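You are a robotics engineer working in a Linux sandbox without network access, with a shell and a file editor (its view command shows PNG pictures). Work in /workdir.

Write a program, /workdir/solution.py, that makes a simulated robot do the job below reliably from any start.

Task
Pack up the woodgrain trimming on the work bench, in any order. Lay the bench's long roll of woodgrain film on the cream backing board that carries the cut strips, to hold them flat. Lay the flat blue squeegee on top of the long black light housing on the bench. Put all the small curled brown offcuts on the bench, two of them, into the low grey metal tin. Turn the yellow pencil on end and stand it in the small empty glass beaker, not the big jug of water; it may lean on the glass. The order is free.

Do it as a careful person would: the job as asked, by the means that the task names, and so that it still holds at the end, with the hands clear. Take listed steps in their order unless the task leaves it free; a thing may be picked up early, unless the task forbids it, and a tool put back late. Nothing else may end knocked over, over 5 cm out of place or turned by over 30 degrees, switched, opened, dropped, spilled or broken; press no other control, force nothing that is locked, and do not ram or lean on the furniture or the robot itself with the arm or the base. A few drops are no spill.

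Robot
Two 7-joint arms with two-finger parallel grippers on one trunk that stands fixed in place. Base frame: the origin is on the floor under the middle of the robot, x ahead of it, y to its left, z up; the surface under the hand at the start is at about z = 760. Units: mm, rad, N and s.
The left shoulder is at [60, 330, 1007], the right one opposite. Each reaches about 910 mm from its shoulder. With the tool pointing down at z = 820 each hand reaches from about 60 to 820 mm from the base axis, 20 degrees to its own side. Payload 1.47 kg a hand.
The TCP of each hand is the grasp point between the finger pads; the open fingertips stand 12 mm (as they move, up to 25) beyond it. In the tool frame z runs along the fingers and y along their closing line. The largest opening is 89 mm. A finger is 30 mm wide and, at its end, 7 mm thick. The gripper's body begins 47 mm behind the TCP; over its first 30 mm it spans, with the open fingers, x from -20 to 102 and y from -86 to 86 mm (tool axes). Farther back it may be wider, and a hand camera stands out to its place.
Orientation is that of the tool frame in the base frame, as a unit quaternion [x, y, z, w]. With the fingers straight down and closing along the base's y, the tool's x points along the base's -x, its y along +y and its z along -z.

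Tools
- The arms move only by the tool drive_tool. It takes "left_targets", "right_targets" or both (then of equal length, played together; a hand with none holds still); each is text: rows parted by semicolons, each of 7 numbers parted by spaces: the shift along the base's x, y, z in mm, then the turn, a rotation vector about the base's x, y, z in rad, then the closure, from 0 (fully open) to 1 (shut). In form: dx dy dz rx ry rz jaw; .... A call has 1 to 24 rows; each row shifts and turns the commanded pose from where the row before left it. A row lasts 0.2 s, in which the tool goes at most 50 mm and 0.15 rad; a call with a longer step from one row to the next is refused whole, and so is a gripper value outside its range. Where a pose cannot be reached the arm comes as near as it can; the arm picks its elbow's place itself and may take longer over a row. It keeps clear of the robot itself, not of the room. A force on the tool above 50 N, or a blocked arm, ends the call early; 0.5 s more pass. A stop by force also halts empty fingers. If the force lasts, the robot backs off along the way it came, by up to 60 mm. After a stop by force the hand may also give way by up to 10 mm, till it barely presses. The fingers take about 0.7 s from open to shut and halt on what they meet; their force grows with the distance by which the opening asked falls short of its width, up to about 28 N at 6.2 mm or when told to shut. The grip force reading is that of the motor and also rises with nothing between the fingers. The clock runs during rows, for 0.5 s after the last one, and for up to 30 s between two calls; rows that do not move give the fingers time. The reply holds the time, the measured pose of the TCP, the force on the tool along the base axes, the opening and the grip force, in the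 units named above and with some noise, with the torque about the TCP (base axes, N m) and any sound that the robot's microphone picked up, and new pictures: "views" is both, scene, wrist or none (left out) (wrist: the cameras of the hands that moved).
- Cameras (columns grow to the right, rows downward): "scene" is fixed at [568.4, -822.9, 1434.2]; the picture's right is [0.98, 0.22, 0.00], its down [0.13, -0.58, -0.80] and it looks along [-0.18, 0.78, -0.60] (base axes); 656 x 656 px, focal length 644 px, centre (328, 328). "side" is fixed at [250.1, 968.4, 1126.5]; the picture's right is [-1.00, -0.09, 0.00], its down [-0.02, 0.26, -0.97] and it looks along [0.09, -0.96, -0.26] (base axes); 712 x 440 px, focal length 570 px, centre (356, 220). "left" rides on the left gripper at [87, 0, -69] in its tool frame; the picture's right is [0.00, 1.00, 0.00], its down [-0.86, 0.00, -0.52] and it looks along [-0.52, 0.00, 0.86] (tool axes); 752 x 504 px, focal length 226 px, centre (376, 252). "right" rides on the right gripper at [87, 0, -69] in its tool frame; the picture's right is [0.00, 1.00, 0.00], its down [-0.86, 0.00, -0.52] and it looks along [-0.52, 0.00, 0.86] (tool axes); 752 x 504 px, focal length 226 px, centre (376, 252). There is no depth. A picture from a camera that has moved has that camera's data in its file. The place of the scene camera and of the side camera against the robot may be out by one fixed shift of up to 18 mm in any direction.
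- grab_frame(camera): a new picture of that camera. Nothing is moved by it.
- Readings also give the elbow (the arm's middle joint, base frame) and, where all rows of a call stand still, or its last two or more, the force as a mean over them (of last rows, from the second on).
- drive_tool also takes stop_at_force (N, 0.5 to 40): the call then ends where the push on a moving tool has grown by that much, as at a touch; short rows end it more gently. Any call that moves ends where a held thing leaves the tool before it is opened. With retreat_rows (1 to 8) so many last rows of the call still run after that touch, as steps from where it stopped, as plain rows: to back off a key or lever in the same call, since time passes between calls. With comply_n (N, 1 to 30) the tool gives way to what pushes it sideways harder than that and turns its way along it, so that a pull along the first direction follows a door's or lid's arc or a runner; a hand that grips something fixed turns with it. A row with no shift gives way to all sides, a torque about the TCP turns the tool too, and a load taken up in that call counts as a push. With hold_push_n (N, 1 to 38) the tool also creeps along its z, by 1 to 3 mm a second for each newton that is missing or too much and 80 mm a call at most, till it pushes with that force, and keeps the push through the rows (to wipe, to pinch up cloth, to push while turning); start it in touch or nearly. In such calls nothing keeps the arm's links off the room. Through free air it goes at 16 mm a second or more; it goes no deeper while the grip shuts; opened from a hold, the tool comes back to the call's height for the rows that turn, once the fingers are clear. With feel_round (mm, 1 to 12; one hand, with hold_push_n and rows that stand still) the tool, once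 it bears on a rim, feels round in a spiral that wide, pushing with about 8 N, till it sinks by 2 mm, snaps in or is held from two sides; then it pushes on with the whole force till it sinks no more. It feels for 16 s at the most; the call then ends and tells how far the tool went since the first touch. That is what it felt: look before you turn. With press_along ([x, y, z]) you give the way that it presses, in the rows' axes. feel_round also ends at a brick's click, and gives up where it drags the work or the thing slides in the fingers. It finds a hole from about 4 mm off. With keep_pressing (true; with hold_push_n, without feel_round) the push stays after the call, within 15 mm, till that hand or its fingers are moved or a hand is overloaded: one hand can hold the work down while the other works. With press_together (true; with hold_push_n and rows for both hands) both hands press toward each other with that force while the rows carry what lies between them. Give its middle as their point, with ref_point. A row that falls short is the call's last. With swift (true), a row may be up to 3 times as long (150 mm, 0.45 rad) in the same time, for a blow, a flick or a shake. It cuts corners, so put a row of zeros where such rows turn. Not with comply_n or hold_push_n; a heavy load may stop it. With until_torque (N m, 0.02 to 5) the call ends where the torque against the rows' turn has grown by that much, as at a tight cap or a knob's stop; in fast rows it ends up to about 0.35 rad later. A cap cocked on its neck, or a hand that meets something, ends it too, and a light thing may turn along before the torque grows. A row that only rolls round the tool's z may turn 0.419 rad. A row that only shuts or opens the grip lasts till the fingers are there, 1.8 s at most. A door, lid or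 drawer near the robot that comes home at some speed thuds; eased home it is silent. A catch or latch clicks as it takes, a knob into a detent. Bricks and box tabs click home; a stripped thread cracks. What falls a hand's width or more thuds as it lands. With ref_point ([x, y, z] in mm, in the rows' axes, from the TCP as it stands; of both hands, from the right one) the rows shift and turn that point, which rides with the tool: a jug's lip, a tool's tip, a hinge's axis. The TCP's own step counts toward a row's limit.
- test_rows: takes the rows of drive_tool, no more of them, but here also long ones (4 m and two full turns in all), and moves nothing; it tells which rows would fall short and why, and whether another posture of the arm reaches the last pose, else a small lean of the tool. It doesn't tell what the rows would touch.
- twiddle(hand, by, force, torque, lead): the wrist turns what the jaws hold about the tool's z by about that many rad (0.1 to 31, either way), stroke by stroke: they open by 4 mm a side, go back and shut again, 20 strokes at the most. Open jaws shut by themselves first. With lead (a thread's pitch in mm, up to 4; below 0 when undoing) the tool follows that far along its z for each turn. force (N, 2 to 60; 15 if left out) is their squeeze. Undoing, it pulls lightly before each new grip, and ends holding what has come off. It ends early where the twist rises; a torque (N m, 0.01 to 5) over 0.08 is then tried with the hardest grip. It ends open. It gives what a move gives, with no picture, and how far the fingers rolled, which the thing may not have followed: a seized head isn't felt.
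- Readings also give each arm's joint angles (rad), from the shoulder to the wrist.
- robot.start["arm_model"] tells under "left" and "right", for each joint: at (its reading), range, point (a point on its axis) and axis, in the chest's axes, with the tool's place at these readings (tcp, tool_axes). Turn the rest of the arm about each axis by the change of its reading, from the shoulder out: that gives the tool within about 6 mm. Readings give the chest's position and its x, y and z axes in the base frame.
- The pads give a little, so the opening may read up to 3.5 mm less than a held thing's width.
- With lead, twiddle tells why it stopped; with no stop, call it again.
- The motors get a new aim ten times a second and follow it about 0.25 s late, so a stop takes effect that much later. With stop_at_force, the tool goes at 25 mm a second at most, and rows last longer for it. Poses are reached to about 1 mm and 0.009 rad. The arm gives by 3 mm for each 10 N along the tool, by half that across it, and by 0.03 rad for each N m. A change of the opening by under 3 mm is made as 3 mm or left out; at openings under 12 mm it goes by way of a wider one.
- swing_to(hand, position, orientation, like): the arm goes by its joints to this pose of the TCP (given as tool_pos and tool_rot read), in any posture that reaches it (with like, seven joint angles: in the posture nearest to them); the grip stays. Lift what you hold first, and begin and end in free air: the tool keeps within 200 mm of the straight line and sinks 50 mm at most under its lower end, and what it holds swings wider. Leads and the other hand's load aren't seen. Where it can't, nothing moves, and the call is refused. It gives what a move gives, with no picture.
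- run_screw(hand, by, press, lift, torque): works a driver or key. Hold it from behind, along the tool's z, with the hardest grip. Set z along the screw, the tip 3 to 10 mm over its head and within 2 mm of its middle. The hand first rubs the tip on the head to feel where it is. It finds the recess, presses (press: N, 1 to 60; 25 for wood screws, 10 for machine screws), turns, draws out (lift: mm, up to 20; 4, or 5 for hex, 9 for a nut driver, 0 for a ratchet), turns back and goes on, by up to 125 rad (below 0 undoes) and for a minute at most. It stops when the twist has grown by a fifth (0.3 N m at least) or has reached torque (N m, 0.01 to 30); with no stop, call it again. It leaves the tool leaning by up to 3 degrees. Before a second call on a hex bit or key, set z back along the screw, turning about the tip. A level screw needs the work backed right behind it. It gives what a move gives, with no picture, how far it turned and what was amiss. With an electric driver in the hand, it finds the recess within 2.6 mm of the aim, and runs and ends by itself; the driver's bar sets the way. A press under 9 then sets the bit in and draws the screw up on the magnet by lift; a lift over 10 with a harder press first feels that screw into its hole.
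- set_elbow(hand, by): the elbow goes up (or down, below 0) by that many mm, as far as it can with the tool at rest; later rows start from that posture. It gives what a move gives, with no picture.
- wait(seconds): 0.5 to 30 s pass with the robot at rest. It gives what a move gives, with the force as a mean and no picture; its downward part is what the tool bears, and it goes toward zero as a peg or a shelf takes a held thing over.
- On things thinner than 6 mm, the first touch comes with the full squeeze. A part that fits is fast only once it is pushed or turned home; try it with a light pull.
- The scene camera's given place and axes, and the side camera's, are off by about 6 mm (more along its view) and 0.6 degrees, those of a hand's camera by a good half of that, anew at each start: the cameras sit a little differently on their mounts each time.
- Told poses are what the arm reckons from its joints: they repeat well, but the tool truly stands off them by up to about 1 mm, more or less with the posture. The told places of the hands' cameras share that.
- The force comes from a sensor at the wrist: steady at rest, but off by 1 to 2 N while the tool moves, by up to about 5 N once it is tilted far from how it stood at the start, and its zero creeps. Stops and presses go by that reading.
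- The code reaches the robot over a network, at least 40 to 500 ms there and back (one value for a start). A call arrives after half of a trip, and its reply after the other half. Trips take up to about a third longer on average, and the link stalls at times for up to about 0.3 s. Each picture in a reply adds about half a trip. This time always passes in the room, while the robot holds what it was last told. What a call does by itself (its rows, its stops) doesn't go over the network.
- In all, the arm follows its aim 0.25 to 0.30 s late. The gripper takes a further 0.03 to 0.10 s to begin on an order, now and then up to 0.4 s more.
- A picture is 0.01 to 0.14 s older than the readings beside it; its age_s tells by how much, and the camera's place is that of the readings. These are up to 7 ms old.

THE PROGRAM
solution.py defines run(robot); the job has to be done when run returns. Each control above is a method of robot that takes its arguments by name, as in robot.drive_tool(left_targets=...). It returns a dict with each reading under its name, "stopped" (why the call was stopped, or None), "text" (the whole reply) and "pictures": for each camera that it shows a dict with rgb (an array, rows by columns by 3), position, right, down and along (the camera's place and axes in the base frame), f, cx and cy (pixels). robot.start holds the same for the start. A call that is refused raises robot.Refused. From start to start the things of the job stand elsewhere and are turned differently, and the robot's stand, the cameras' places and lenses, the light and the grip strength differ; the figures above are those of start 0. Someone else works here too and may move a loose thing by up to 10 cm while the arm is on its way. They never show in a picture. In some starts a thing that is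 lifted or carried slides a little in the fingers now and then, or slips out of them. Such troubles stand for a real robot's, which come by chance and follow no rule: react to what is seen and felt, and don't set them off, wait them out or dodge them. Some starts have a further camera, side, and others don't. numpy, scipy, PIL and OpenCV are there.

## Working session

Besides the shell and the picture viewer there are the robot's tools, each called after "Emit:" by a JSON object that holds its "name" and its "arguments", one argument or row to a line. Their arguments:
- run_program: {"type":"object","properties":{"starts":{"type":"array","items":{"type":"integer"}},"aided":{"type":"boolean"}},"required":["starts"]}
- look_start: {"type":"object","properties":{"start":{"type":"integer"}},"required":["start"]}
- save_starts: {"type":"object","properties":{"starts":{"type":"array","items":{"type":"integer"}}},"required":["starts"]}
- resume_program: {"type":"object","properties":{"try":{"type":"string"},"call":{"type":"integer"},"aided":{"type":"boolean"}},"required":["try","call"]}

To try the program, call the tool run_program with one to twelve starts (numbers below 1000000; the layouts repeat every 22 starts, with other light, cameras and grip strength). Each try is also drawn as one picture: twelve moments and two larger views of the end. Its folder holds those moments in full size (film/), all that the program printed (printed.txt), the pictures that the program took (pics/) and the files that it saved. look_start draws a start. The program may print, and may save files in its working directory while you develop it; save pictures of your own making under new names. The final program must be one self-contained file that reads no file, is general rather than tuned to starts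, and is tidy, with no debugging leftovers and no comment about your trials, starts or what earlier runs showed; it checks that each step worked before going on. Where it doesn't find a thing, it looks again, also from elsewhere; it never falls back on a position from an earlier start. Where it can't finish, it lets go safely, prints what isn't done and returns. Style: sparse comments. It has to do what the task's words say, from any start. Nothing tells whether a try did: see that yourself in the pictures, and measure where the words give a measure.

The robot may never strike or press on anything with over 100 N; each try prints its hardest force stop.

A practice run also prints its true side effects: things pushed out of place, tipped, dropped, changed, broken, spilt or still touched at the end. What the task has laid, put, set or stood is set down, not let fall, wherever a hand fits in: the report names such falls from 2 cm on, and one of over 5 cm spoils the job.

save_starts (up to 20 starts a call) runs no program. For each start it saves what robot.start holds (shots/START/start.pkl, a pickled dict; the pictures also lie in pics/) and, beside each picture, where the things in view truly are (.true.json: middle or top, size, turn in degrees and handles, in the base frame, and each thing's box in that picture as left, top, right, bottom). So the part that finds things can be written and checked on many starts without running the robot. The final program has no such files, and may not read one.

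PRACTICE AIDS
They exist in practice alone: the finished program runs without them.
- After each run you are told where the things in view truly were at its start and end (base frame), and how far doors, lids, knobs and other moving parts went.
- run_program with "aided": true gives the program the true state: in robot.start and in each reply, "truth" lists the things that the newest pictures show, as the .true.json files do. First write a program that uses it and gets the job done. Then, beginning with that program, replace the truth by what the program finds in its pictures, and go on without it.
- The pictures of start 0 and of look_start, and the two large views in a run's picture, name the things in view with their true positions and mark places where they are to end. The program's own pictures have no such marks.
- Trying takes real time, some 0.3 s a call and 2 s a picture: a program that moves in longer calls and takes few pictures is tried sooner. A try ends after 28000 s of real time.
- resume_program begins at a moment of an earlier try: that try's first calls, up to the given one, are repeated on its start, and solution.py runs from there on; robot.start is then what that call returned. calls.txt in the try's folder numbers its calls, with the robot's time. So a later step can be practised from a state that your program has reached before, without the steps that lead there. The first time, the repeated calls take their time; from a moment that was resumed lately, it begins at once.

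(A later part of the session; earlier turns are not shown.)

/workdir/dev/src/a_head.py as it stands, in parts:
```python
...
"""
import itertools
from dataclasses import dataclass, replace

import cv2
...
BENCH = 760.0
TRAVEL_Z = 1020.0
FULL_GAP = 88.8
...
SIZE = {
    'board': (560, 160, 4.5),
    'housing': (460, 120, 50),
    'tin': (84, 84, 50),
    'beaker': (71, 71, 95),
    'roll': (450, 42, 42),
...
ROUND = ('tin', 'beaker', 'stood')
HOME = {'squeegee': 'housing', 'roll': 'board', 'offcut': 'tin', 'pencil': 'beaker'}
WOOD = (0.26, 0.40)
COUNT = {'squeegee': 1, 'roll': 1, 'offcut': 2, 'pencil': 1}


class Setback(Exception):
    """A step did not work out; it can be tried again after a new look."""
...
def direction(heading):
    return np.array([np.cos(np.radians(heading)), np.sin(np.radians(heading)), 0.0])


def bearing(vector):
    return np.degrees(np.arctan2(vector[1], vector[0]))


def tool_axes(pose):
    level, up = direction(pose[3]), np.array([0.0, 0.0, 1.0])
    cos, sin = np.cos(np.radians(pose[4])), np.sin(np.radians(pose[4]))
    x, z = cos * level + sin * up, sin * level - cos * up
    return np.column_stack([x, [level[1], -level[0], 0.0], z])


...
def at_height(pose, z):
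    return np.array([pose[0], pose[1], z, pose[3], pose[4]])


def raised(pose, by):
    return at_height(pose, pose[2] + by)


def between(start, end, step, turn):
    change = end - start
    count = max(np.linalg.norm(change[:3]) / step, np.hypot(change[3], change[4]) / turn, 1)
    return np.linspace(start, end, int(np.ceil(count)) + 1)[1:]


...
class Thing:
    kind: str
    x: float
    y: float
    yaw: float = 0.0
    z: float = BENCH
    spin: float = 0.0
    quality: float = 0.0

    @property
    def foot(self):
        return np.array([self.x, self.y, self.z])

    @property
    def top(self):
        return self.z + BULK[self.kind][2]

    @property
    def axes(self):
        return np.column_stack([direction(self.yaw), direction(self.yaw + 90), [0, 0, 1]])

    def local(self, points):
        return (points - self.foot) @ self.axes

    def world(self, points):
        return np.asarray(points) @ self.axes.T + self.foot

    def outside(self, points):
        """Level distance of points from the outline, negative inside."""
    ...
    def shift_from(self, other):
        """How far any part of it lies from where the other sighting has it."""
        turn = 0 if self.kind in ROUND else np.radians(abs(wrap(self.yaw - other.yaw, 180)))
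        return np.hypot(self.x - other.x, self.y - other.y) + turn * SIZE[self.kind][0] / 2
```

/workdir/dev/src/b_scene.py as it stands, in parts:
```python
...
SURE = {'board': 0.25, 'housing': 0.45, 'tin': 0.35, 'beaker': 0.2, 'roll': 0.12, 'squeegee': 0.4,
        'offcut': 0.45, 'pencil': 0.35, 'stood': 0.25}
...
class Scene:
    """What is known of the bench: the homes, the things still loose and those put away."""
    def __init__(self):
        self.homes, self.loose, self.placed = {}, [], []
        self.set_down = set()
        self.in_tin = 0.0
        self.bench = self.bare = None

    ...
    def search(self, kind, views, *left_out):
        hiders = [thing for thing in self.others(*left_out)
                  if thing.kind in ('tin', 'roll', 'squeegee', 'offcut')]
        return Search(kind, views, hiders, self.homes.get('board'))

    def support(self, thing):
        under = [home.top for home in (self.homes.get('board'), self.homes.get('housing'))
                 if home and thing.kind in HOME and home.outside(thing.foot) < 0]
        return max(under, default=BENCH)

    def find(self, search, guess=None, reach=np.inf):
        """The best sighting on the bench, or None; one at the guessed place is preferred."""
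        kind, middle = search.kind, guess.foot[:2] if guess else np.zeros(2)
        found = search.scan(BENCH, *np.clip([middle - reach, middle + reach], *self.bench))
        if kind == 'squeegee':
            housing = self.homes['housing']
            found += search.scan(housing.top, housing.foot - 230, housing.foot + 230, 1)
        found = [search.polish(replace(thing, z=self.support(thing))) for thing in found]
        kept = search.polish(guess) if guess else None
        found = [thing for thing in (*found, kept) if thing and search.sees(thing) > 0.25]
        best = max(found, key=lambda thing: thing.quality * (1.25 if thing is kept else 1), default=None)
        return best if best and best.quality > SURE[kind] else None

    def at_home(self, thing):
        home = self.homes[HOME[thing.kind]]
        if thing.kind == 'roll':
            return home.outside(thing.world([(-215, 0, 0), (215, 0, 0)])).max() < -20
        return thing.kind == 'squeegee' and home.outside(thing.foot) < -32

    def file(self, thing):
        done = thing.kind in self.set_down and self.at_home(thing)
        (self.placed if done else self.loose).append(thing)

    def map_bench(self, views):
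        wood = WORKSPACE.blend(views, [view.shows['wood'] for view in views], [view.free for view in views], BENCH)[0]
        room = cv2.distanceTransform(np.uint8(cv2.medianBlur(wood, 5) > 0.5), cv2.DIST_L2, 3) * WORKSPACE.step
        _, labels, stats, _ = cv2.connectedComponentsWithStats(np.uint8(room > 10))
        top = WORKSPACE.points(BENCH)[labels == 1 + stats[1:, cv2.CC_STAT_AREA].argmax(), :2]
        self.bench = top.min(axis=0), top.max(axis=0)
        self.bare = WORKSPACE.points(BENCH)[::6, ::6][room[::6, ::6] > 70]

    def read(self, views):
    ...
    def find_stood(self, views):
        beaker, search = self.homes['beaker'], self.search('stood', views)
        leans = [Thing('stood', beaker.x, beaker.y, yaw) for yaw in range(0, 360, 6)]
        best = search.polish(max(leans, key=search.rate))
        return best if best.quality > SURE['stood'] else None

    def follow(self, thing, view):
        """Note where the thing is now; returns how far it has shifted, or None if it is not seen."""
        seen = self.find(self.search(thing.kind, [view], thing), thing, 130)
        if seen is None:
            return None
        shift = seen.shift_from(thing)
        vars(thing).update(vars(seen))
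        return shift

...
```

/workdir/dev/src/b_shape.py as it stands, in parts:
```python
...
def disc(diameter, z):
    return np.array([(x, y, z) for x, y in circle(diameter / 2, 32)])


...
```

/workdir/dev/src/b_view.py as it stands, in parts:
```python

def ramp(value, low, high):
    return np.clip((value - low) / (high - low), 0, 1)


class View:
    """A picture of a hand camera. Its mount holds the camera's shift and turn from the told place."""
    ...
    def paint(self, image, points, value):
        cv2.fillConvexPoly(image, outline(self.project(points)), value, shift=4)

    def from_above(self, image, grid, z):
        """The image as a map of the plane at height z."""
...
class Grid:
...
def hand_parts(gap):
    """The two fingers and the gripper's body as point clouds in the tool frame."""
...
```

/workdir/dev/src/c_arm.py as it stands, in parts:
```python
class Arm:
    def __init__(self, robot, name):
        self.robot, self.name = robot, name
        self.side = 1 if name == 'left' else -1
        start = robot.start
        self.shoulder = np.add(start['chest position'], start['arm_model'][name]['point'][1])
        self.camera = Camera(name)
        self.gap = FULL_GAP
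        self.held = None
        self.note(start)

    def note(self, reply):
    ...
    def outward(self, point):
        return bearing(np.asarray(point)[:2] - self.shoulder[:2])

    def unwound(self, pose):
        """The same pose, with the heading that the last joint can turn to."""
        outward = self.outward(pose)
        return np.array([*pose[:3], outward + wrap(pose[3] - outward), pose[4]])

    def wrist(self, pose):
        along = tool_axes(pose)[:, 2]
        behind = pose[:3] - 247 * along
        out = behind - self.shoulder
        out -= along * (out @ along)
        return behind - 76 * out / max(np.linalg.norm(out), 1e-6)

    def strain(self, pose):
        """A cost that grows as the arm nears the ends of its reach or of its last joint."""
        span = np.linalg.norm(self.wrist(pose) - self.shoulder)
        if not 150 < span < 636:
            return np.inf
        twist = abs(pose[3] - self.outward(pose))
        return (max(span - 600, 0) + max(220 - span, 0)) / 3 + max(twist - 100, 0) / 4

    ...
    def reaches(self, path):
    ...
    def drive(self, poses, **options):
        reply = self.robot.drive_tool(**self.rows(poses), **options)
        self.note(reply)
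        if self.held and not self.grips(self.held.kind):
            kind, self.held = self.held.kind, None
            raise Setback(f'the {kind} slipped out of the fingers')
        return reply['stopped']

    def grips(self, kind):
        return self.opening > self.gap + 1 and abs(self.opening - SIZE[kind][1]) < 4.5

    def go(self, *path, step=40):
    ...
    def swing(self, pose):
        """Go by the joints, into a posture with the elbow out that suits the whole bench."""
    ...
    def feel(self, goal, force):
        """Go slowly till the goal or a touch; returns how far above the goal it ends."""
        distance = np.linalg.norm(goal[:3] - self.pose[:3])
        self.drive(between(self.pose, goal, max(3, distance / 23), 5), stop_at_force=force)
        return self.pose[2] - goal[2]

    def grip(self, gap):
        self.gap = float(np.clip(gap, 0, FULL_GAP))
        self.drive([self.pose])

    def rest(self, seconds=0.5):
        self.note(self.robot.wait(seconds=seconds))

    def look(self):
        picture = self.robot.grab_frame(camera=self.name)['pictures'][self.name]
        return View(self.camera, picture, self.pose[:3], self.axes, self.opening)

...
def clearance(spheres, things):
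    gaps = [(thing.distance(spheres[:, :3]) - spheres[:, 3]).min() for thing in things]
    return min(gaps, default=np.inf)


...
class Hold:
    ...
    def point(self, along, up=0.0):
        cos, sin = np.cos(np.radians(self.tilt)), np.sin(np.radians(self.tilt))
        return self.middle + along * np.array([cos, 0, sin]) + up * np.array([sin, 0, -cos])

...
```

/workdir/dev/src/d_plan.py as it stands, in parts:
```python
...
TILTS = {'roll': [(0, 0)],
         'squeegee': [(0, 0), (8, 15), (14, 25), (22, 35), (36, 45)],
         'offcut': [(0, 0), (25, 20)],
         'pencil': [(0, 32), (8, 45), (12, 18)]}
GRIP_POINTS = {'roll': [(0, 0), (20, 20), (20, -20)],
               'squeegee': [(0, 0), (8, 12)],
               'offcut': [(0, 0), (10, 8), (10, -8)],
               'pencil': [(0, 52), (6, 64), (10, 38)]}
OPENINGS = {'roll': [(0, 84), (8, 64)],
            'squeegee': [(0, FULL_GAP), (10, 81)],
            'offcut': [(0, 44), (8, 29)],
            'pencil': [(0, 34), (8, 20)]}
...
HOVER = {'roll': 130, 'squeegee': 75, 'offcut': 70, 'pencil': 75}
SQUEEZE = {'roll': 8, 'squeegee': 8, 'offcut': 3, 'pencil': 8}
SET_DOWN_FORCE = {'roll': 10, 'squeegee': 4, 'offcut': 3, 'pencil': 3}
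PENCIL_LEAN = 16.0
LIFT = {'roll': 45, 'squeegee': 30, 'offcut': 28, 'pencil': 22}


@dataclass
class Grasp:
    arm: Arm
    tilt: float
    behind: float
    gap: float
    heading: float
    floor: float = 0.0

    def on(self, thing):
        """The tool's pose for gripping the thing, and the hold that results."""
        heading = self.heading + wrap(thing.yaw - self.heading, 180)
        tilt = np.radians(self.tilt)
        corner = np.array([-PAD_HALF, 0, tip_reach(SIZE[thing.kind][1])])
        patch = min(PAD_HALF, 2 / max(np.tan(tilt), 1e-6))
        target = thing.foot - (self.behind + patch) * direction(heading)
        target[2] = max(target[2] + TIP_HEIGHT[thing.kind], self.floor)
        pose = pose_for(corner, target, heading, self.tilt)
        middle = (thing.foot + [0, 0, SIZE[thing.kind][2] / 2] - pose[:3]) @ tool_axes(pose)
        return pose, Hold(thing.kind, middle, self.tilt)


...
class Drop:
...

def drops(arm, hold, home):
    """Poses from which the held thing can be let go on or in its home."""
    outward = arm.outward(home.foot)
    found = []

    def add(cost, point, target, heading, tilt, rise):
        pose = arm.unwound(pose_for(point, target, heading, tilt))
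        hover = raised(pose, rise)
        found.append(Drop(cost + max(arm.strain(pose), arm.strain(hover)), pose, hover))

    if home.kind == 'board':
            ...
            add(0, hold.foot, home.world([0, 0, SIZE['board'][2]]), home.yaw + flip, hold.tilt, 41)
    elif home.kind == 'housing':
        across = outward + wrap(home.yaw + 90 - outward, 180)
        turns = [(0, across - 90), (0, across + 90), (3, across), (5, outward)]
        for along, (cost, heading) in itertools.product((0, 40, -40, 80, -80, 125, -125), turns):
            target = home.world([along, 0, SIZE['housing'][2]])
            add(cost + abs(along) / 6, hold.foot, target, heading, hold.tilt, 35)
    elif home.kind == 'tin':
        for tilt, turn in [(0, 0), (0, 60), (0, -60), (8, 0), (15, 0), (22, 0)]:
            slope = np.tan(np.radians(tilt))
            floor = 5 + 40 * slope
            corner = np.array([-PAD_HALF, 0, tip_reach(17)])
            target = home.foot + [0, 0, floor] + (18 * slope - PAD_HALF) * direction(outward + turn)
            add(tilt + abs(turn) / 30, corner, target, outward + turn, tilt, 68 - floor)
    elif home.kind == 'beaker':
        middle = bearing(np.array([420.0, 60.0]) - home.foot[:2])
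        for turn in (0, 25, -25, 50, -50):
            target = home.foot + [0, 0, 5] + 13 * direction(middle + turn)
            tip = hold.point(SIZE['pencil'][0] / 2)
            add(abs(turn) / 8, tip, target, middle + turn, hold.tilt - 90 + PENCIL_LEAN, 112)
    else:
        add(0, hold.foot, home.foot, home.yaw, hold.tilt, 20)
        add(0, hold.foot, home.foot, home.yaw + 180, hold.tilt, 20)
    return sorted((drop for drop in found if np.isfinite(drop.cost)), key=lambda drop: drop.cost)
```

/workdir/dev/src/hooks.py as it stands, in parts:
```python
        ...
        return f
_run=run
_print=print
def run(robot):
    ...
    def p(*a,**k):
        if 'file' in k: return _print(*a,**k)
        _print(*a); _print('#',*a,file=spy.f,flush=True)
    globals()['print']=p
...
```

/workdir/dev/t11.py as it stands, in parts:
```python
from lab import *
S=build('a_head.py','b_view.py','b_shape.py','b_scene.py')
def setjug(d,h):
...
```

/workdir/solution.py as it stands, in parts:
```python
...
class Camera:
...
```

View /workdir/dev/m0.jpg

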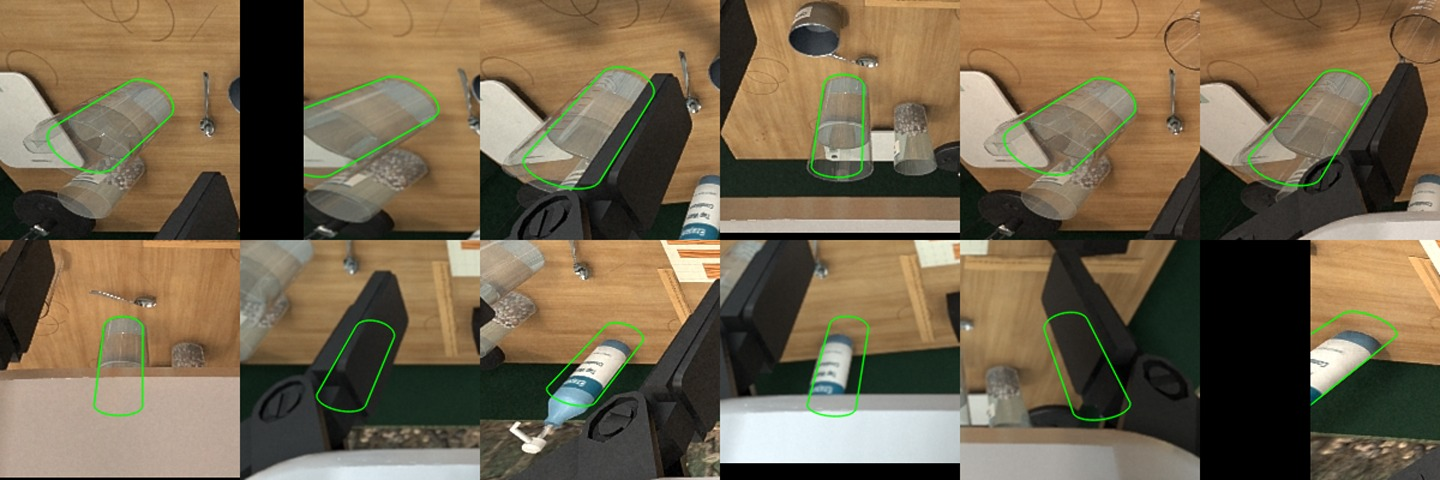

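```bash
cd /workdir/dev && cp -r src src_v2 && cd src && python - <<'E'
def edit(name,*pairs):
    s=open(name).read()
    for a,b in pairs:
        assert a in s,(name,a)
        s=s.replace(a,b)
    open(name,'w').write(s)
edit('a_head.py',
("import itertools\n","import itertools\nfrom collections import Counter\n"),
("""COUNT = {'squeegee': 1, 'roll': 1, 'offcut': 2, 'pencil': 1}""","""COUNT = {'squeegee': 1, 'roll': 1, 'offcut': 2, 'pencil': 1}
LONG = ('board', 'housing', 'roll')"""),
("WOOD = (0.26, 0.40)\n",""),
('''        """How far any part of it lies from where the other sighting has it."""
''',''),
("turn * SIZE[self.kind][0] / 2","turn * min(SIZE[self.kind][0] / 2, 60)"),
)
edit('b_view.py',
("\n\ndef ramp(","\n\nWOOD = (0.26, 0.40)  # about the bench's log ratios of red to green and of green to blue\n\n\ndef ramp("))
s=open('b_scene.py').read()
a=s.index("    def follow(self")
s=s[:a]+'''    def sight(self, thing, view):
        """The thing as one close view shows it, or None. The ends of a long thing are not in such a view."""
        seen = self.find(self.search(thing.kind, [view], thing), thing, 130, 0.75)
        if seen and thing.kind in LONG:
            seen.x, seen.y, _ = seen.world([seen.local(thing.foot)[0], 0, 0])
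        return seen

    def brown_in_tin(self, view):
        """How much brown a view from above shows in the tin, in offcuts."""
        tin, opening = self.sight(self.homes['tin'], view), np.zeros_like(view.free)
        if tin is None:
            return 0.0
        view.paint(opening, tin.world(disc(76, 50)), 1)
        floor = Grid.over(tin.foot - 45, tin.foot + 45, 1.0)
        brown = view.from_above(view.shows['warm'] * opening * view.free, floor, BENCH + 14)
        return brown.sum() / np.prod(SIZE['offcut'][:2])

    def spots(self):
        """A bare place on the bench in front of the robot, where one hand can leave a thing for the other."""
        free = [point for point in self.bare if min(thing.outside(point) for thing in self.others()) > 60]
        free.sort(key=lambda point: np.hypot(point[0] - 350, point[1]))
        return [Thing('spot', x, y) for x, y, _ in free[:1]]

    def undone(self):
        done = Counter('pencil' if thing.kind == 'stood' else thing.kind for thing in self.placed)
        done['offcut'] = self.in_tin
        return list((Counter(COUNT) - done).elements())

    def missing(self):
        """What is neither put away nor seen lying about."""
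        return list(Counter(self.undone()) - Counter(thing.kind for thing in self.loose))
'''
open('b_scene.py','w').write(s)
edit('b_scene.py',
("def find(self, search, guess=None, reach=np.inf):","def find(self, search, guess=None, reach=np.inf, strictness=1.0):"),
("best.quality > SURE[kind] else","best.quality > strictness * SURE[kind] else"),
("(1.25 if thing is kept else 1)","(1.12 if thing is kept else 1)"),
("self.in_tin = 0.0","self.in_tin = 0"),
("room[::6, ::6] > 70]","room[::6, ::6] > 60]"),
)
edit('c_arm.py',
("        self.camera = Camera(name)\n","        self.mount = np.zeros(6)\n"),
("        self.held = None\n        self.note(start)","        self.held = self.slipped = self.picked_at = None\n        self.note(start)"),
("""            kind, self.held = self.held.kind, None
            raise Setback(f'the {kind} slipped out of the fingers')""","""            self.slipped, self.held = self.held, None
            raise Setback(f'the {self.slipped.kind} slipped out of the fingers')"""),
("""        return View(self.camera, picture, self.pose[:3], self.axes, self.opening)""",
"""        parts = hand_parts(self.opening) + ([self.held.corners] if self.held else [])
        return View(picture, self.mount, [part @ self.axes.T + self.pose[:3] for part in parts])"""),
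("""    def strain(self, pose):""",'''    def above(self, pose):
        """The pose at travel height, drawn in toward the shoulder as far as the reach needs."""
        high = at_height(pose, TRAVEL_Z)
        high[:3] -= max(np.linalg.norm(self.wrist(high) - self.shoulder) - 590, 0) * direction(self.outward(pose))
        return high

    def strain(self, pose):'''),
("""    def rest(self, seconds=0.5):
        self.note(self.robot.wait(seconds=seconds))""","""    def rest(self):
        self.note(self.robot.wait(seconds=0.5))"""),
("""    @property
    def spheres(self):
        length, width, height = SIZE[self.kind]
        reach""","""    @property
    def corners(self):
        length, width, height = np.divide(SIZE[self.kind], 2)
        return np.array([self.point(along, up) + [0, across, 0] for along, across, up
                         in itertools.product((-length, length), (-width, width), (-height, height))])

    @property
    def spheres(self):
        length, width, height = SIZE[self.kind]
        reach"""),
)
edit('d_plan.py',
("""LIFT = {'roll': 45, 'squeegee': 30, 'offcut': 28, 'pencil': 22}
""","""LIFT = {'roll': 45, 'squeegee': 30, 'offcut': 28, 'pencil': 22}
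"""),
("""def drops(arm, hold, home):
    \"\"\"Poses from which the held thing can be let go on or in its home.\"\"\"
""","""def drops(arm, hold, home, others):
    \"\"\"Poses from which the held thing can be let go on or in its home, clear of the others.\"\"\"
"""),
("""        found.append(Drop(cost + max(arm.strain(pose), arm.strain(hover)), pose, hover))
""","""        cost += max(arm.strain(pose), arm.strain(hover))
        if np.isfinite(cost):
            room = clearance(arm.spheres(pose, LET_GO[hold.kind], hold.spheres), others)
            if room > 0:
                found.append(Drop(cost + 2 * max(12 - room, 0), pose, hover))
"""),
("[(0, 0), (0, 60), (0, -60), (8, 0), (15, 0), (22, 0)]","[(8, 0), (15, 0), (22, 0), *((0, turn) for turn in range(-90, 91, 30))]"),
("""        add(0, hold.foot, home.foot, home.yaw, hold.tilt, 20)
        add(0, hold.foot, home.foot, home.yaw + 180, hold.tilt, 20)
    return sorted((drop for drop in found if np.isfinite(drop.cost)), key=lambda drop: drop.cost)""",
"""        for heading in (0, 45, -45, 90, -90):
            add(abs(heading) / 10, hold.foot, home.foot, heading, hold.tilt, 25)
    return sorted(found, key=lambda drop: drop.cost)"""),
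("SET_DOWN_FORCE =","LET_GO = {'roll': FULL_GAP, 'squeegee': FULL_GAP, 'offcut': 24, 'pencil': 25}\nSET_DOWN_FORCE ="),
)
E
cat > e_job.py <<'E'


# Where the left hand looks from, as x, y and heading; the right hand's places are their mirror images.
STATIONS = ((330, 220, -170), (600, 40, -90), (350, 300, 0))
MORE_STATIONS = ((560, 330, -20), (400, 400, -90), (480, 60, -150))
HOME_SLACK = {'housing': 20, 'tin': 12, 'beaker': 12}


class Job:
    def __init__(self, robot):
        self.robot = robot
        self.arms = [Arm(robot, 'left'), Arm(robot, 'right')]
        self.scene = Scene()
        self.tries = Counter()
        self.doubted = set()

    # Moving about

    def rise(self, arm):
        if arm.pose[2] < TRAVEL_Z - 15:
            straight_up = at_height(arm.pose, 900)
            if arm.pose[2] < 890 and np.isfinite(arm.strain(straight_up)):
                arm.go(straight_up, step=25)
            arm.go(arm.above(arm.pose))
        if arm.gap < FULL_GAP:
            arm.grip(FULL_GAP)

    def fly(self, arm, pose):
        """Bring the empty hand to a pose high over the bench, with the other arm out of its way."""
        for other in self.arms:
            if other is not arm and (other.pose[1] * other.side < 600 or other.pose[2] < 1060):
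                self.rise(other)
                other.swing(np.array([300, 650 * other.side, 1080, 0, 0.0]))
        self.rise(arm)
        arm.swing(arm.unwound(pose))

    # Looking

    def tour(self, stations):
        views = []
        for arm in sorted(self.arms, key=lambda arm: abs(arm.pose[1])):
            for x, y, heading in stations:
                self.fly(arm, np.array([x, 70 + y * arm.side, 1040, heading * arm.side, 0.0]))
                views.append(arm.look())
        return views

    def survey(self):
        scene = self.scene
        views = [] if scene.homes else [arm.look() for arm in self.arms]
        views += self.tour(STATIONS)
        scene.read(views)
        if 'offcut' in scene.missing() and 'tin' in scene.homes:
            tin = scene.homes['tin']
            arm = self.arms[int(tin.y < 0)]
            heading = arm.outward(tin.foot)
            self.fly(arm, arm.above(np.array([*(tin.foot - 87 * direction(heading)), heading, 0])))
            scene.in_tin = max(scene.in_tin, min(round(scene.brown_in_tin(arm.look())), COUNT['offcut']))
        if scene.missing():
            scene.read(views + self.tour(MORE_STATIONS))

    def track(self, thing, arm, slack):
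        """Look at the thing that is to be picked and note its place."""
        seen = self.scene.sight(thing, arm.look())
        if seen is None:
            raise Setback(f'the {thing.kind} is not where it was')
        shift = seen.shift_from(thing)
        vars(thing).update(vars(seen))
        if shift > slack:
            raise (Setback if thing.kind in LONG else Moved)(f'the {thing.kind} has been moved')

    def confirm(self, home, arm):
        """See that the home is still there. A survey made after a doubt counts more than one close view."""
        if home.kind in HOME_SLACK and home.kind not in self.doubted:
            seen = self.scene.sight(home, arm.look())
            if seen is None or seen.shift_from(home) > HOME_SLACK[home.kind]:
                self.doubted.add(home.kind)
                raise Setback(f'the {home.kind} is not where it was')

    # Planning

    def obstacles(self, *left_out):
        return self.scene.others(self.scene.homes['board'], *left_out)

    def grasps(self, thing, home):
        """Ways to take the thing that are clear of its neighbours, cheapest first."""
        board, kind, found = self.scene.homes['board'], thing.kind, []
        others = [other for other in self.obstacles(thing) if other.top > thing.z + 1]
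        choices = itertools.product(self.arms, (0, 180), TILTS[kind], GRIP_POINTS[kind], OPENINGS[kind])
        for arm, flip, *picked in choices:
            costs, values = zip(*picked)
            grasp = Grasp(arm, *values, arm.unwound([*thing.foot, thing.yaw + flip, 0])[3])
            pose, hold = grasp.on(thing)
            cost = sum(costs) + max(arm.strain(pose), arm.strain(raised(pose, HOVER[kind])))
            if not np.isfinite(cost):
                continue
            if clearance(arm.spheres(pose, grasp.gap), [board]) < 0:
                grasp.floor, cost = board.top + 0.5, cost + 15
                pose, hold = grasp.on(thing)
            way = [pose, *between(raised(pose, HOVER[kind]), arm.above(pose), 30, 10)]
            room = clearance(np.vstack([arm.spheres(point, grasp.gap) for point in way]), others)
            ends = drops(arm, hold, home, self.obstacles(thing, home)) if room > 0 else []
            if ends:
                cost += 5 * max(8 - room, 0) + abs(arm.pose[1]) / 400
                cost += 30 * max(self.tries[kind, grasp.style] - COUNT[kind], 0)
                cost += min(end.cost + abs(end.pose[3] - pose[3]) / 15 for end in ends)
                found.append((cost, grasp, ends))
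        return [entry[1:] for entry in sorted(found, key=lambda entry: entry[0])]

    def choose(self, thing, home):
        """The best grasp whose whole way the arm can go; leaves that arm above the thing."""
        tested = set()
        for grasp, ends in self.grasps(thing, home):
            arm, (pose, _) = grasp.arm, grasp.on(thing)
            if grasp.style in tested:
                continue
            tested.add(grasp.style)
            if np.abs(arm.above(pose) - arm.pose).max() > 3:
                self.fly(arm, arm.above(pose))
            there = [raised(pose, HOVER[thing.kind]), pose, raised(pose, 50)]
            if any(arm.reaches(there + [end.hover, end.pose]) for end in ends[:3]):
                return grasp
        return None

    def route(self, arm, hold, goal):
        """The lowest clear way for the held thing to the goal, bent round what is in between.
        It keeps over the bare bench where it can, so that a thing that slips is found again."""
        others, board, best = self.scene.others(), self.scene.homes['board'], (np.inf, None)
        sideways = direction(bearing(goal - arm.pose) + 90)
        far = np.linalg.norm(goal[:2] - arm.pose[:2]) > 150
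        for bend, lift in itertools.product((0, 70, -70, 140, -140) if far else (0,), range(0, 200, 12)):
            if lift + abs(bend) / 6 >= best[0]:
                continue
            first = raised(arm.pose, lift)
            last = at_height(goal, max(goal[2], first[2]))
            path = [first, last]
            if bend:
                path.insert(1, (first + last) / 2 + [*(bend * sideways), 0, 0])
            poses = np.vstack([between(a, b, 20, 10) for a, b in zip(path, path[1:])])
            spheres = np.vstack([arm.spheres(pose, arm.opening, hold.spheres) for pose in poses])
            room = min(clearance(spheres, others), (spheres[:, 2] - spheres[:, 3]).min() - BENCH)
            if room < MARGIN_ON_THE_WAY[hold.kind] or not np.isfinite(max(arm.strain(pose) for pose in path)):
                continue
            cost = lift + abs(bend) / 6 + 100 * np.mean(poses[:, 0] < self.scene.bench[0][0] + 45)
            if hold.kind in ('offcut', 'pencil'):
                cost += 150 * np.mean(board.outside(poses[:, :3]) < 30)
            if cost < best[0]:
                best = (cost, path[int(lift == 0):])
        return best[1]

    # Picking and placing

    def pick(self, thing, grasp):
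        arm, kind = grasp.arm, thing.kind
        self.track(thing, arm, 25)
        arm.grip(grasp.gap)
        for height, slack in ((HOVER[kind], 20), (SIZE[kind][2] + 14, 10)):
            arm.go(raised(grasp.on(thing)[0], height), step=30)
            self.track(thing, arm, slack)
        pose, hold = grasp.on(thing)
        arm.go(raised(pose, SIZE[kind][2] + 4), step=10)
        arm.rest()
        unloaded = arm.torque
        if arm.feel(pose, 4) > 4:
            raise Setback(f'the fingers met something above the {kind}')
        arm.grip(SIZE[kind][1] - SQUEEZE[kind])
        if not arm.grips(kind):
            arm.grip(grasp.gap)
            raise Setback(f'the fingers did not get hold of the {kind}')
        arm.held, arm.picked_at = hold, arm.pose
        self.scene.loose.remove(thing)
        arm.go(raised(arm.pose, LIFT[kind]), step=8)
        if kind == 'roll':
            arm.rest()
            print('DBG torque', np.round((arm.torque - unloaded) @ arm.axes, 2), arm.force)
            if abs((arm.torque - unloaded) @ arm.axes[:, 1]) > 0.16:
                raise Setback('the roll is not held at its middle')

    def carry(self, arm, home):
        """Bring the held thing to where the hand's camera sees its home."""
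        ends = drops(arm, arm.held, home, self.obstacles(home))
        for drop in sorted(ends, key=lambda end: end.cost + abs(end.pose[3] - arm.pose[3]) / 15)[:10]:
            goal = drop.hover.copy()
            goal[:3] += {'beaker': 80, 'tin': -70}.get(home.kind, 0) * direction(goal[3])
            path = self.route(arm, arm.held, goal)
            if path and arm.reaches(path + [at_height(drop.pose, path[-1][2]), drop.pose]):
                arm.go(*path, step=25)
                return drop.pose
        raise Setback(f'there is no way to the {home.kind}')

    def place(self, arm, home):
        hold, pose = arm.held, self.carry(arm, home)
        self.confirm(home, arm)
        lookout, over = arm.pose, at_height(pose, arm.pose[2])
        arm.go(over, step=20)
        deeper = 0 if home.kind in ROUND else 12
        height = arm.feel(raised(pose, -deeper), SET_DOWN_FORCE[hold.kind]) - deeper
        print('DBG height', hold.kind, round(height, 1))
        if height > 28 or height < -9 and home.kind in LONG:
            raise Setback(f'the {hold.kind} does not come to rest at the {home.kind}')
        if home.kind == 'beaker':
            self.confirm(home, arm)
        laid = Thing(hold.kind, *(pose[:3] + tool_axes(pose) @ hold.foot)[:2], pose[3])
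        self.release(arm, hold.kind)
        if home.kind == 'tin':
            arm.go(over, lookout, step=25)
        self.check(laid, home, arm.look())

    def release(self, arm, kind):
        arm.held = arm.slipped = None
        if kind == 'roll':
            for gap in (47, 51, 55):
                arm.grip(gap)
        arm.grip(LET_GO[kind])
        arm.rest()
        away = arm.pose.copy()
        if kind == 'pencil' and away[4] < 0:
            away[:3] -= 60 * arm.axes[:, 2]
            arm.go(away, step=15)
        arm.go(raised(away, HOVER[kind]), step=15)

    def check(self, laid, home, view):
        """See that the thing just let go has stayed, and note it in the scene."""
        scene = self.scene
        if home.kind == 'tin':
            brown = scene.brown_in_tin(view)
            print('DBG brown', round(brown, 2))
            stayed = brown > 0.4
            scene.in_tin += int(stayed)
        elif home.kind == 'beaker':
            stayed = scene.find_stood([view])
            print('DBG stood', stayed and round(stayed.quality, 2))
            scene.placed += [stayed] if stayed else []
        else:
            scene.set_down.add(laid.kind)
            laid.z = scene.support(laid)
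            stayed = scene.sight(laid, view)
            if stayed:
                scene.file(stayed)
        if not stayed:
            raise Setback(f'the {laid.kind} is not seen where it was let go')

    def withdraw(self, arm):
        """Put back what the hand holds and take the hand up. A slipped offcut may sit between the fingers."""
        hold = arm.held or arm.slipped
        if arm.held or hold and hold.kind == 'offcut':
            goal, arm.picked_at = arm.picked_at, None
            path = None if goal is None else self.route(arm, hold, raised(goal, LIFT[hold.kind]))
            if path:
                arm.go(*path, step=25)
            else:
                spheres = arm.spheres(arm.pose, arm.opening, hold.spheres)
                goal = raised(arm.pose, BENCH - (spheres[:, 2] - spheres[:, 3]).min())
            arm.feel(goal, SET_DOWN_FORCE[hold.kind])
            self.release(arm, hold.kind)
        self.rise(arm)

    def step(self):
        """Put one loose thing away, or else where the other hand can take it; false if there is none to move."""
        scene = self.scene
        things = [thing for kind in HOME for thing in scene.loose
                  if thing.kind == kind and self.tries[kind] < COUNT[kind] + 6]
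        moves = [(thing, scene.homes[HOME[thing.kind]]) for thing in things]
        moves += [(thing, spot) for thing in things for spot in scene.spots()
                  if thing.kind != 'roll' and not scene.at_home(thing) and np.hypot(*(thing.foot - spot.foot)[:2]) > 120]
        for thing, home in moves:
            grasp = self.choose(thing, home)
            if grasp:
                self.tries.update([thing.kind, (thing.kind, grasp.style)])
                self.pick(thing, grasp)
                self.place(grasp.arm, home)
                return True
        return False

    def work(self):
        """Go on till a survey leaves nothing that can be done."""
        need_survey = True
        for _ in range(40):
            try:
                for arm in self.arms:
                    self.withdraw(arm)
                if need_survey:
                    self.survey()
                moved = self.step()
                if need_survey and not moved:
                    return
                need_survey = not moved
            except (Setback, self.robot.Refused) as reason:
                print(f'Trying again: {reason}.')
                need_survey = not isinstance(reason, Moved)

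    def finish(self):
        for arm in self.arms:
            for _ in range(3):
                try:
                    self.withdraw(arm)
                    break
                except (Setback, self.robot.Refused) as reason:
                    print(f'While clearing the {arm.name} hand: {reason}.')
        undone = self.scene.undone()
        for kind in undone:
            print(f'Not done: the {kind} is not seen set down at the {HOME[kind]}.')
        if not undone:
            print('Done: the roll, the squeegee, both offcuts and the pencil are put away.')


def run(robot):
    job = Job(robot)
    job.work()
    job.finish()
E
python - <<'E'
s=open('d_plan.py').read()
s=s.replace("PENCIL_LEAN = 16.0\nLIFT = {'roll': 45, 'squeegee': 30, 'offcut': 28, 'pencil': 22}\n","LIFT = {'roll': 45, 'squeegee': 30, 'offcut': 28, 'pencil': 22}\nMARGIN_ON_THE_WAY = {'roll': 11, 'squeegee': 16, 'offcut': 11, 'pencil': 11}\nPENCIL_LEAN = 16.0\n")
s=s.replace("""    floor: float = 0.0

""","""    floor: float = 0.0

    @property
    def style(self):
        return self.arm.name, self.tilt, round(self.heading / 90)

""")
open('d_plan.py','w').write(s)
s=open('hooks.py').read()
s=s.replace("_run=run\n","""_read=Scene.read
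def _r(s,views):
    _read(s,views); print('DBG read',' '.join(f"{t.kind[:2].upper() if t in s.placed else t.kind[:2]}({t.x:.0f},{t.y:.0f},{t.yaw:.0f} q{t.quality*100:.0f})" for t in s.others()))
Scene.read=_r
_sight=Scene.sight
def _s(s,thing,view):
    t=_sight(s,thing,view); print('DBG sight',thing.kind,t and f'({t.x:.0f},{t.y:.0f},{t.yaw:.0f} q{t.quality*100:.0f}) shift {t.shift_from(thing):.1f}'); return t
Scene.sight=_s
_run=run
""")
s=s.replace("        _print(*a); _print('#'","        if not str(a[0]).startswith('DBG'): _print(*a)\n        _print('#'")
open('hooks.py','w').write(s)
E
cat > ../mk.sh <<'E'
cd /workdir/dev/src && cat a_head.py b_view.py b_shape.py b_scene.py c_arm.py d_plan.py e_job.py "$@" > /workdir/solution.py && python -c "import ast;ast.parse(open('/workdir/solution.py').read())" && wc -l /workdir/solution.py
E
sh ../mk.sh hooks.py
```

```text
1272 /workdir/solution.py
```

Emit:
{"name": "run_program", "arguments": {
  "starts": [22,37]
}}

```text
start 22: the program ran to its end; ended at 362 s after 210 calls; force stops 0; side effects: none; picture: runs/011_start22/film.png
truly, at the start (base frame, mm): roll of teak film middle [403.0, 154.0, 794.0], turned 85.0 degrees; waxed backing board middle [550.0, 70.0, 762.0], turned -90.0 degrees; felt-edged squeegee middle [280.0, 374.0, 768.0], turned -171.0 degrees; bare light housing middle [724.0, 70.0, 785.0], turned -90.0 degrees; curled offcut middle [248.0, 73.0, 768.0], turned 134.0 degrees; scrap tin middle [509.0, -279.0, 785.0], turned -126.0 degrees; curled offcut middle [246.0, -62.0, 768.0], turned -127.0 degrees; pencil middle [290.0, 0.0, 764.0], turned -90.0 degrees; lab beaker middle [252.0, -331.0, 807.0], turned 50.0 degrees; short woodgrain strip middle [518.0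, -67.0, 764.0], turned -90.0 degrees; narrow woodgrain strip middle [487.0, 70.0, 764.0], turned -90.0 degrees; long woodgrain strip middle [552.0, 70.0, 764.0], turned -90.0 degrees; short woodgrain strip middle [518.0, 207.0, 764.0], turned -90.0 degrees
truly, at the end (base frame, mm): roll of teak film middle [552.0, 69.0, 800.0], turned 90.0 degrees; waxed backing board middle [550.0, 70.0, 762.0], turned -90.0 degrees; felt-edged squeegee middle [726.0, 69.0, 817.0], turned 0.0 degrees; bare light housing middle [724.0, 70.0, 785.0], turned -90.0 degrees; curled offcut middle [514.0, -303.0, 772.0], turned -79.0 degrees; scrap tin middle [509.0, -279.0, 785.0], turned -126.0 degrees; curled offcut middle [509.0, -277.0, 772.0], turned -111.0 degrees; pencil middle [244.0, -346.0, 838.0], turned -114.0 degrees; lab beaker middle [252.0, -331.0, 807.0], turned 50.0 degrees; short woodgrain strip middle [518.0, 207.0, 764.0], turned -90.0 degrees; yellow duster middle [575.0, 476.0, 761.0], its own corners [[469.0, 576.0, 761.0], [471.0, 382.0, 762.0], [668.0, 383.0, 764.0], [667.0, 577.0, 762.0]], 100% lying open; measuring jug middle [550.0, -525.0, 832.0], turned -90.0 degrees; kitchen scale tare button middle [504.0, -825.0, 779.0], slid to -0.0 (shut 0.0, open 2.0); narrow woodgrain strip middle [487.0, 70.0, 764.0], turned -90.0 degrees; kitchen scale middle [590.0, -770.0, 769.0], turned -90.0 degrees
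truly, parts that move: conditioner pump slides from 0 (shut) to 13 (open) mm: -0 at the start, -0 to -0 on the way, -0 at the end; kitchen scale tare button slides from 0 (shut) to 2 (open) mm: -0 at the start, -0 to -0 on the way, -0 at the end
Trying again: the beaker is not where it was.
Done: the roll, the squeegee, both offcuts and the pencil are put away.

start 37: the program ran to its end; ended at 215 s after 134 calls; force stops 0; side effects: none; picture: runs/011_start37/film.png
truly, at the start (base frame, mm): roll of teak film middle [464.0, 120.0, 794.0], turned -90.0 degrees; waxed backing board middle [600.0, 70.0, 762.0], turned -90.0 degrees; felt-edged squeegee middle [440.0, 444.0, 768.0], turned 119.0 degrees; bare light housing middle [854.0, 57.0, 785.0], turned -71.0 degrees; curled offcut middle [323.0, 476.0, 768.0], turned -95.0 degrees; scrap tin middle [369.0, -321.0, 785.0], turned -154.0 degrees; curled offcut middle [407.0, -12.0, 768.0], turned 167.0 degrees; pencil middle [334.0, 92.0, 764.0], turned -21.0 degrees; lab beaker middle [334.0, -19.0, 807.0], turned 158.0 degrees; short woodgrain strip middle [568.0, -67.0, 764.0], turned -90.0 degrees; narrow woodgrain strip middle [537.0, 70.0, 764.0], turned -90.0 degrees; long woodgrain strip middle [602.0, 70.0, 764.0], turned -90.0 degrees; short woodgrain strip middle [568.0, 207.0, 764.0], turned -90.0 degrees; wide woodgrain strip middle [648.0, 70.0, 764.0], turned -90.0 degrees
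truly, at the end (base frame, mm): roll of teak film middle [601.0, 70.0, 800.0], turned -90.0 degrees; waxed backing board middle [600.0, 70.0, 762.0], turned -90.0 degrees; felt-edged squeegee middle [842.0, 97.0, 817.0], turned 161.0 degrees; bare light housing middle [854.0, 57.0, 785.0], turned -71.0 degrees; curled offcut middle [371.0, -328.0, 772.0], turned -159.0 degrees; scrap tin middle [369.0, -321.0, 785.0], turned -154.0 degrees; curled offcut middle [407.0, -12.0, 768.0], turned 167.0 degrees; pencil middle [315.0, -20.0, 838.0], turned 12.0 degrees; lab beaker middle [334.0, -19.0, 807.0], turned 158.0 degrees; short woodgrain strip middle [568.0, 207.0, 764.0], turned -90.0 degrees; yellow duster middle [625.0, 476.0, 761.0], its own corners [[519.0, 576.0, 761.0], [521.0, 382.0, 762.0], [718.0, 383.0, 764.0], [717.0, 577.0, 762.0]], 100% lying open; measuring jug middle [600.0, -525.0, 832.0], turned -90.0 degrees; narrow woodgrain strip middle [537.0, 70.0, 764.0], turned -90.0 degrees
truly, parts that move: glass cleaner trigger turns from 0 (shut) to 20 (open) degrees: -0 at the start, -0 to -0 on the way, -0 at the end
Not done: the offcut is not seen set down at the tin.
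```

```bash
cd /workdir/runs && for s in 22 37; do echo == $s; grep "^#" 011_start$s/trace.txt | sed 's/# DBG //' | cut -c1-260; done
```

```text
== 22
read bo(550,69,270 q77) ho(726,69,90 q94) ti(508,-280,0 q92) be(252,-331,0 q56) sq(282,372,9 q84) ro(409,154,85 q72) pe(290,-10,90 q73) of(247,-61,142 q76) of(249,73,45 q74)
sight squeegee (280,371,9 q93) shift 2.2
sight squeegee (281,370,9 q92) shift 1.4
sight squeegee (281,370,9 q90) shift 0.0
sight housing (730,69,90 q62) shift 4.3
height squeegee -0.0
sight squeegee (727,74,-0 q95) shift 5.1
sight roll (410,154,85 q80) shift 1.0
sight roll (410,154,85 q83) shift 0.0
sight roll (410,154,85 q86) shift 0.0
torque [-0.01 -0.01 -0.02] [ 0.   0.2 -3.8]
height roll 0.4
sight roll (554,69,89 q64) shift 4.1
sight offcut (245,-61,142 q79) shift 1.4
sight offcut (243,-61,142 q75) shift 2.2
sight offcut (245,-61,142 q71) shift 2.2
sight tin (509,-280,0 q95) shift 1.0
height offcut -0.0
sight tin (509,-280,0 q88) shift 1.0
brown 1.03
sight offcut (248,72,49 q78) shift 2.0
sight offcut (248,72,45 q81) shift 1.0
sight offcut (249,71,45 q72) shift 1.0
sight tin (510,-280,0 q89) shift 2.0
height offcut 17.2
sight tin (510,-280,0 q73) shift 2.0
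brown 3.08
sight pencil (290,-6,90 q85) shift 4.0
sight pencil (290,-5,90 q85) shift 1.7
sight pencil (291,-5,90 q77) shift 1.0
sight beaker (175,-254,0 q17) shift 108.9
# Trying again: the beaker is not where it was.
read bo(550,70,270 q66) ho(725,69,90 q84) ti(508,-280,0 q48) be(252,-331,0 q53) pe(284,-3,92 q74) SQ(725,73,-0 q95) RO(566,65,90 q26)
sight pencil (284,-5,92 q81) shift 2.0
sight pencil (284,-5,92 q90) shift 0.0
sight pencil (284,-5,91 q90) shift 0.7
height pencil 3.9
stood 0.82
read bo(550,69,270 q67) ho(725,69,90 q84) ti(508,-280,0 q48) be(252,-331,0 q51) SQ(725,73,-0 q94) RO(566,65,90 q26) ST(250,-335,244 q84)
# Done: the roll, the squeegee, both offcuts and the pencil are put away.
== 37
read bo(601,71,270 q64) ho(856,59,109 q88) ti(370,-321,0 q94) be(334,-19,0 q49) sq(437,443,119 q84) ro(459,121,270 q57) pe(340,90,159 q81) of(323,476,-4 q79) of(408,-12,75 q73)
sight squeegee (438,441,119 q93) shift 2.0
sight squeegee (437,441,119 q94) shift 1.0
sight squeegee (435,441,119 q92) shift 1.4
sight housing (857,59,110 q74) shift 2.0
height squeegee 0.9
sight squeegee (842,92,-19 q95) shift 4.1
sight roll (458,121,270 q59) shift 1.0
sight roll (458,121,270 q60) shift 0.0
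sight roll (458,121,270 q68) shift 0.3
torque [ 0.01 -0.07  0.  ] [-0.2 -0.4 -3.9]
height roll 1.0
sight roll (601,71,-90 q36) shift 0.0
sight offcut (323,477,-7 q81) shift 2.0
sight offcut (322,476,-7 q81) shift 1.4
sight offcut (322,476,-4 q74) shift 1.0
sight tin (370,-321,0 q97) shift 0.0
height offcut -0.3
sight tin (370,-321,0 q89) shift 0.0
brown 0.9
sight pencil (341,89,159 q61) shift 1.0
sight pencil (339,91,159 q74) shift 2.2
sight pencil (340,91,159 q84) shift 1.0
sight beaker (334,-19,0 q32) shift 1.0
height pencil -0.2
sight beaker (332,-17,0 q60) shift 2.8
stood 0.73
read bo(600,71,270 q62) ho(856,59,109 q75) ti(370,-321,0 q80) be(334,-19,0 q42) of(408,-13,75 q72) SQ(840,93,-18 q90) RO(603,71,-89 q33) ST(329,-18,189 q69)
# Not done: the offcut is not seen set down at the tin.
```

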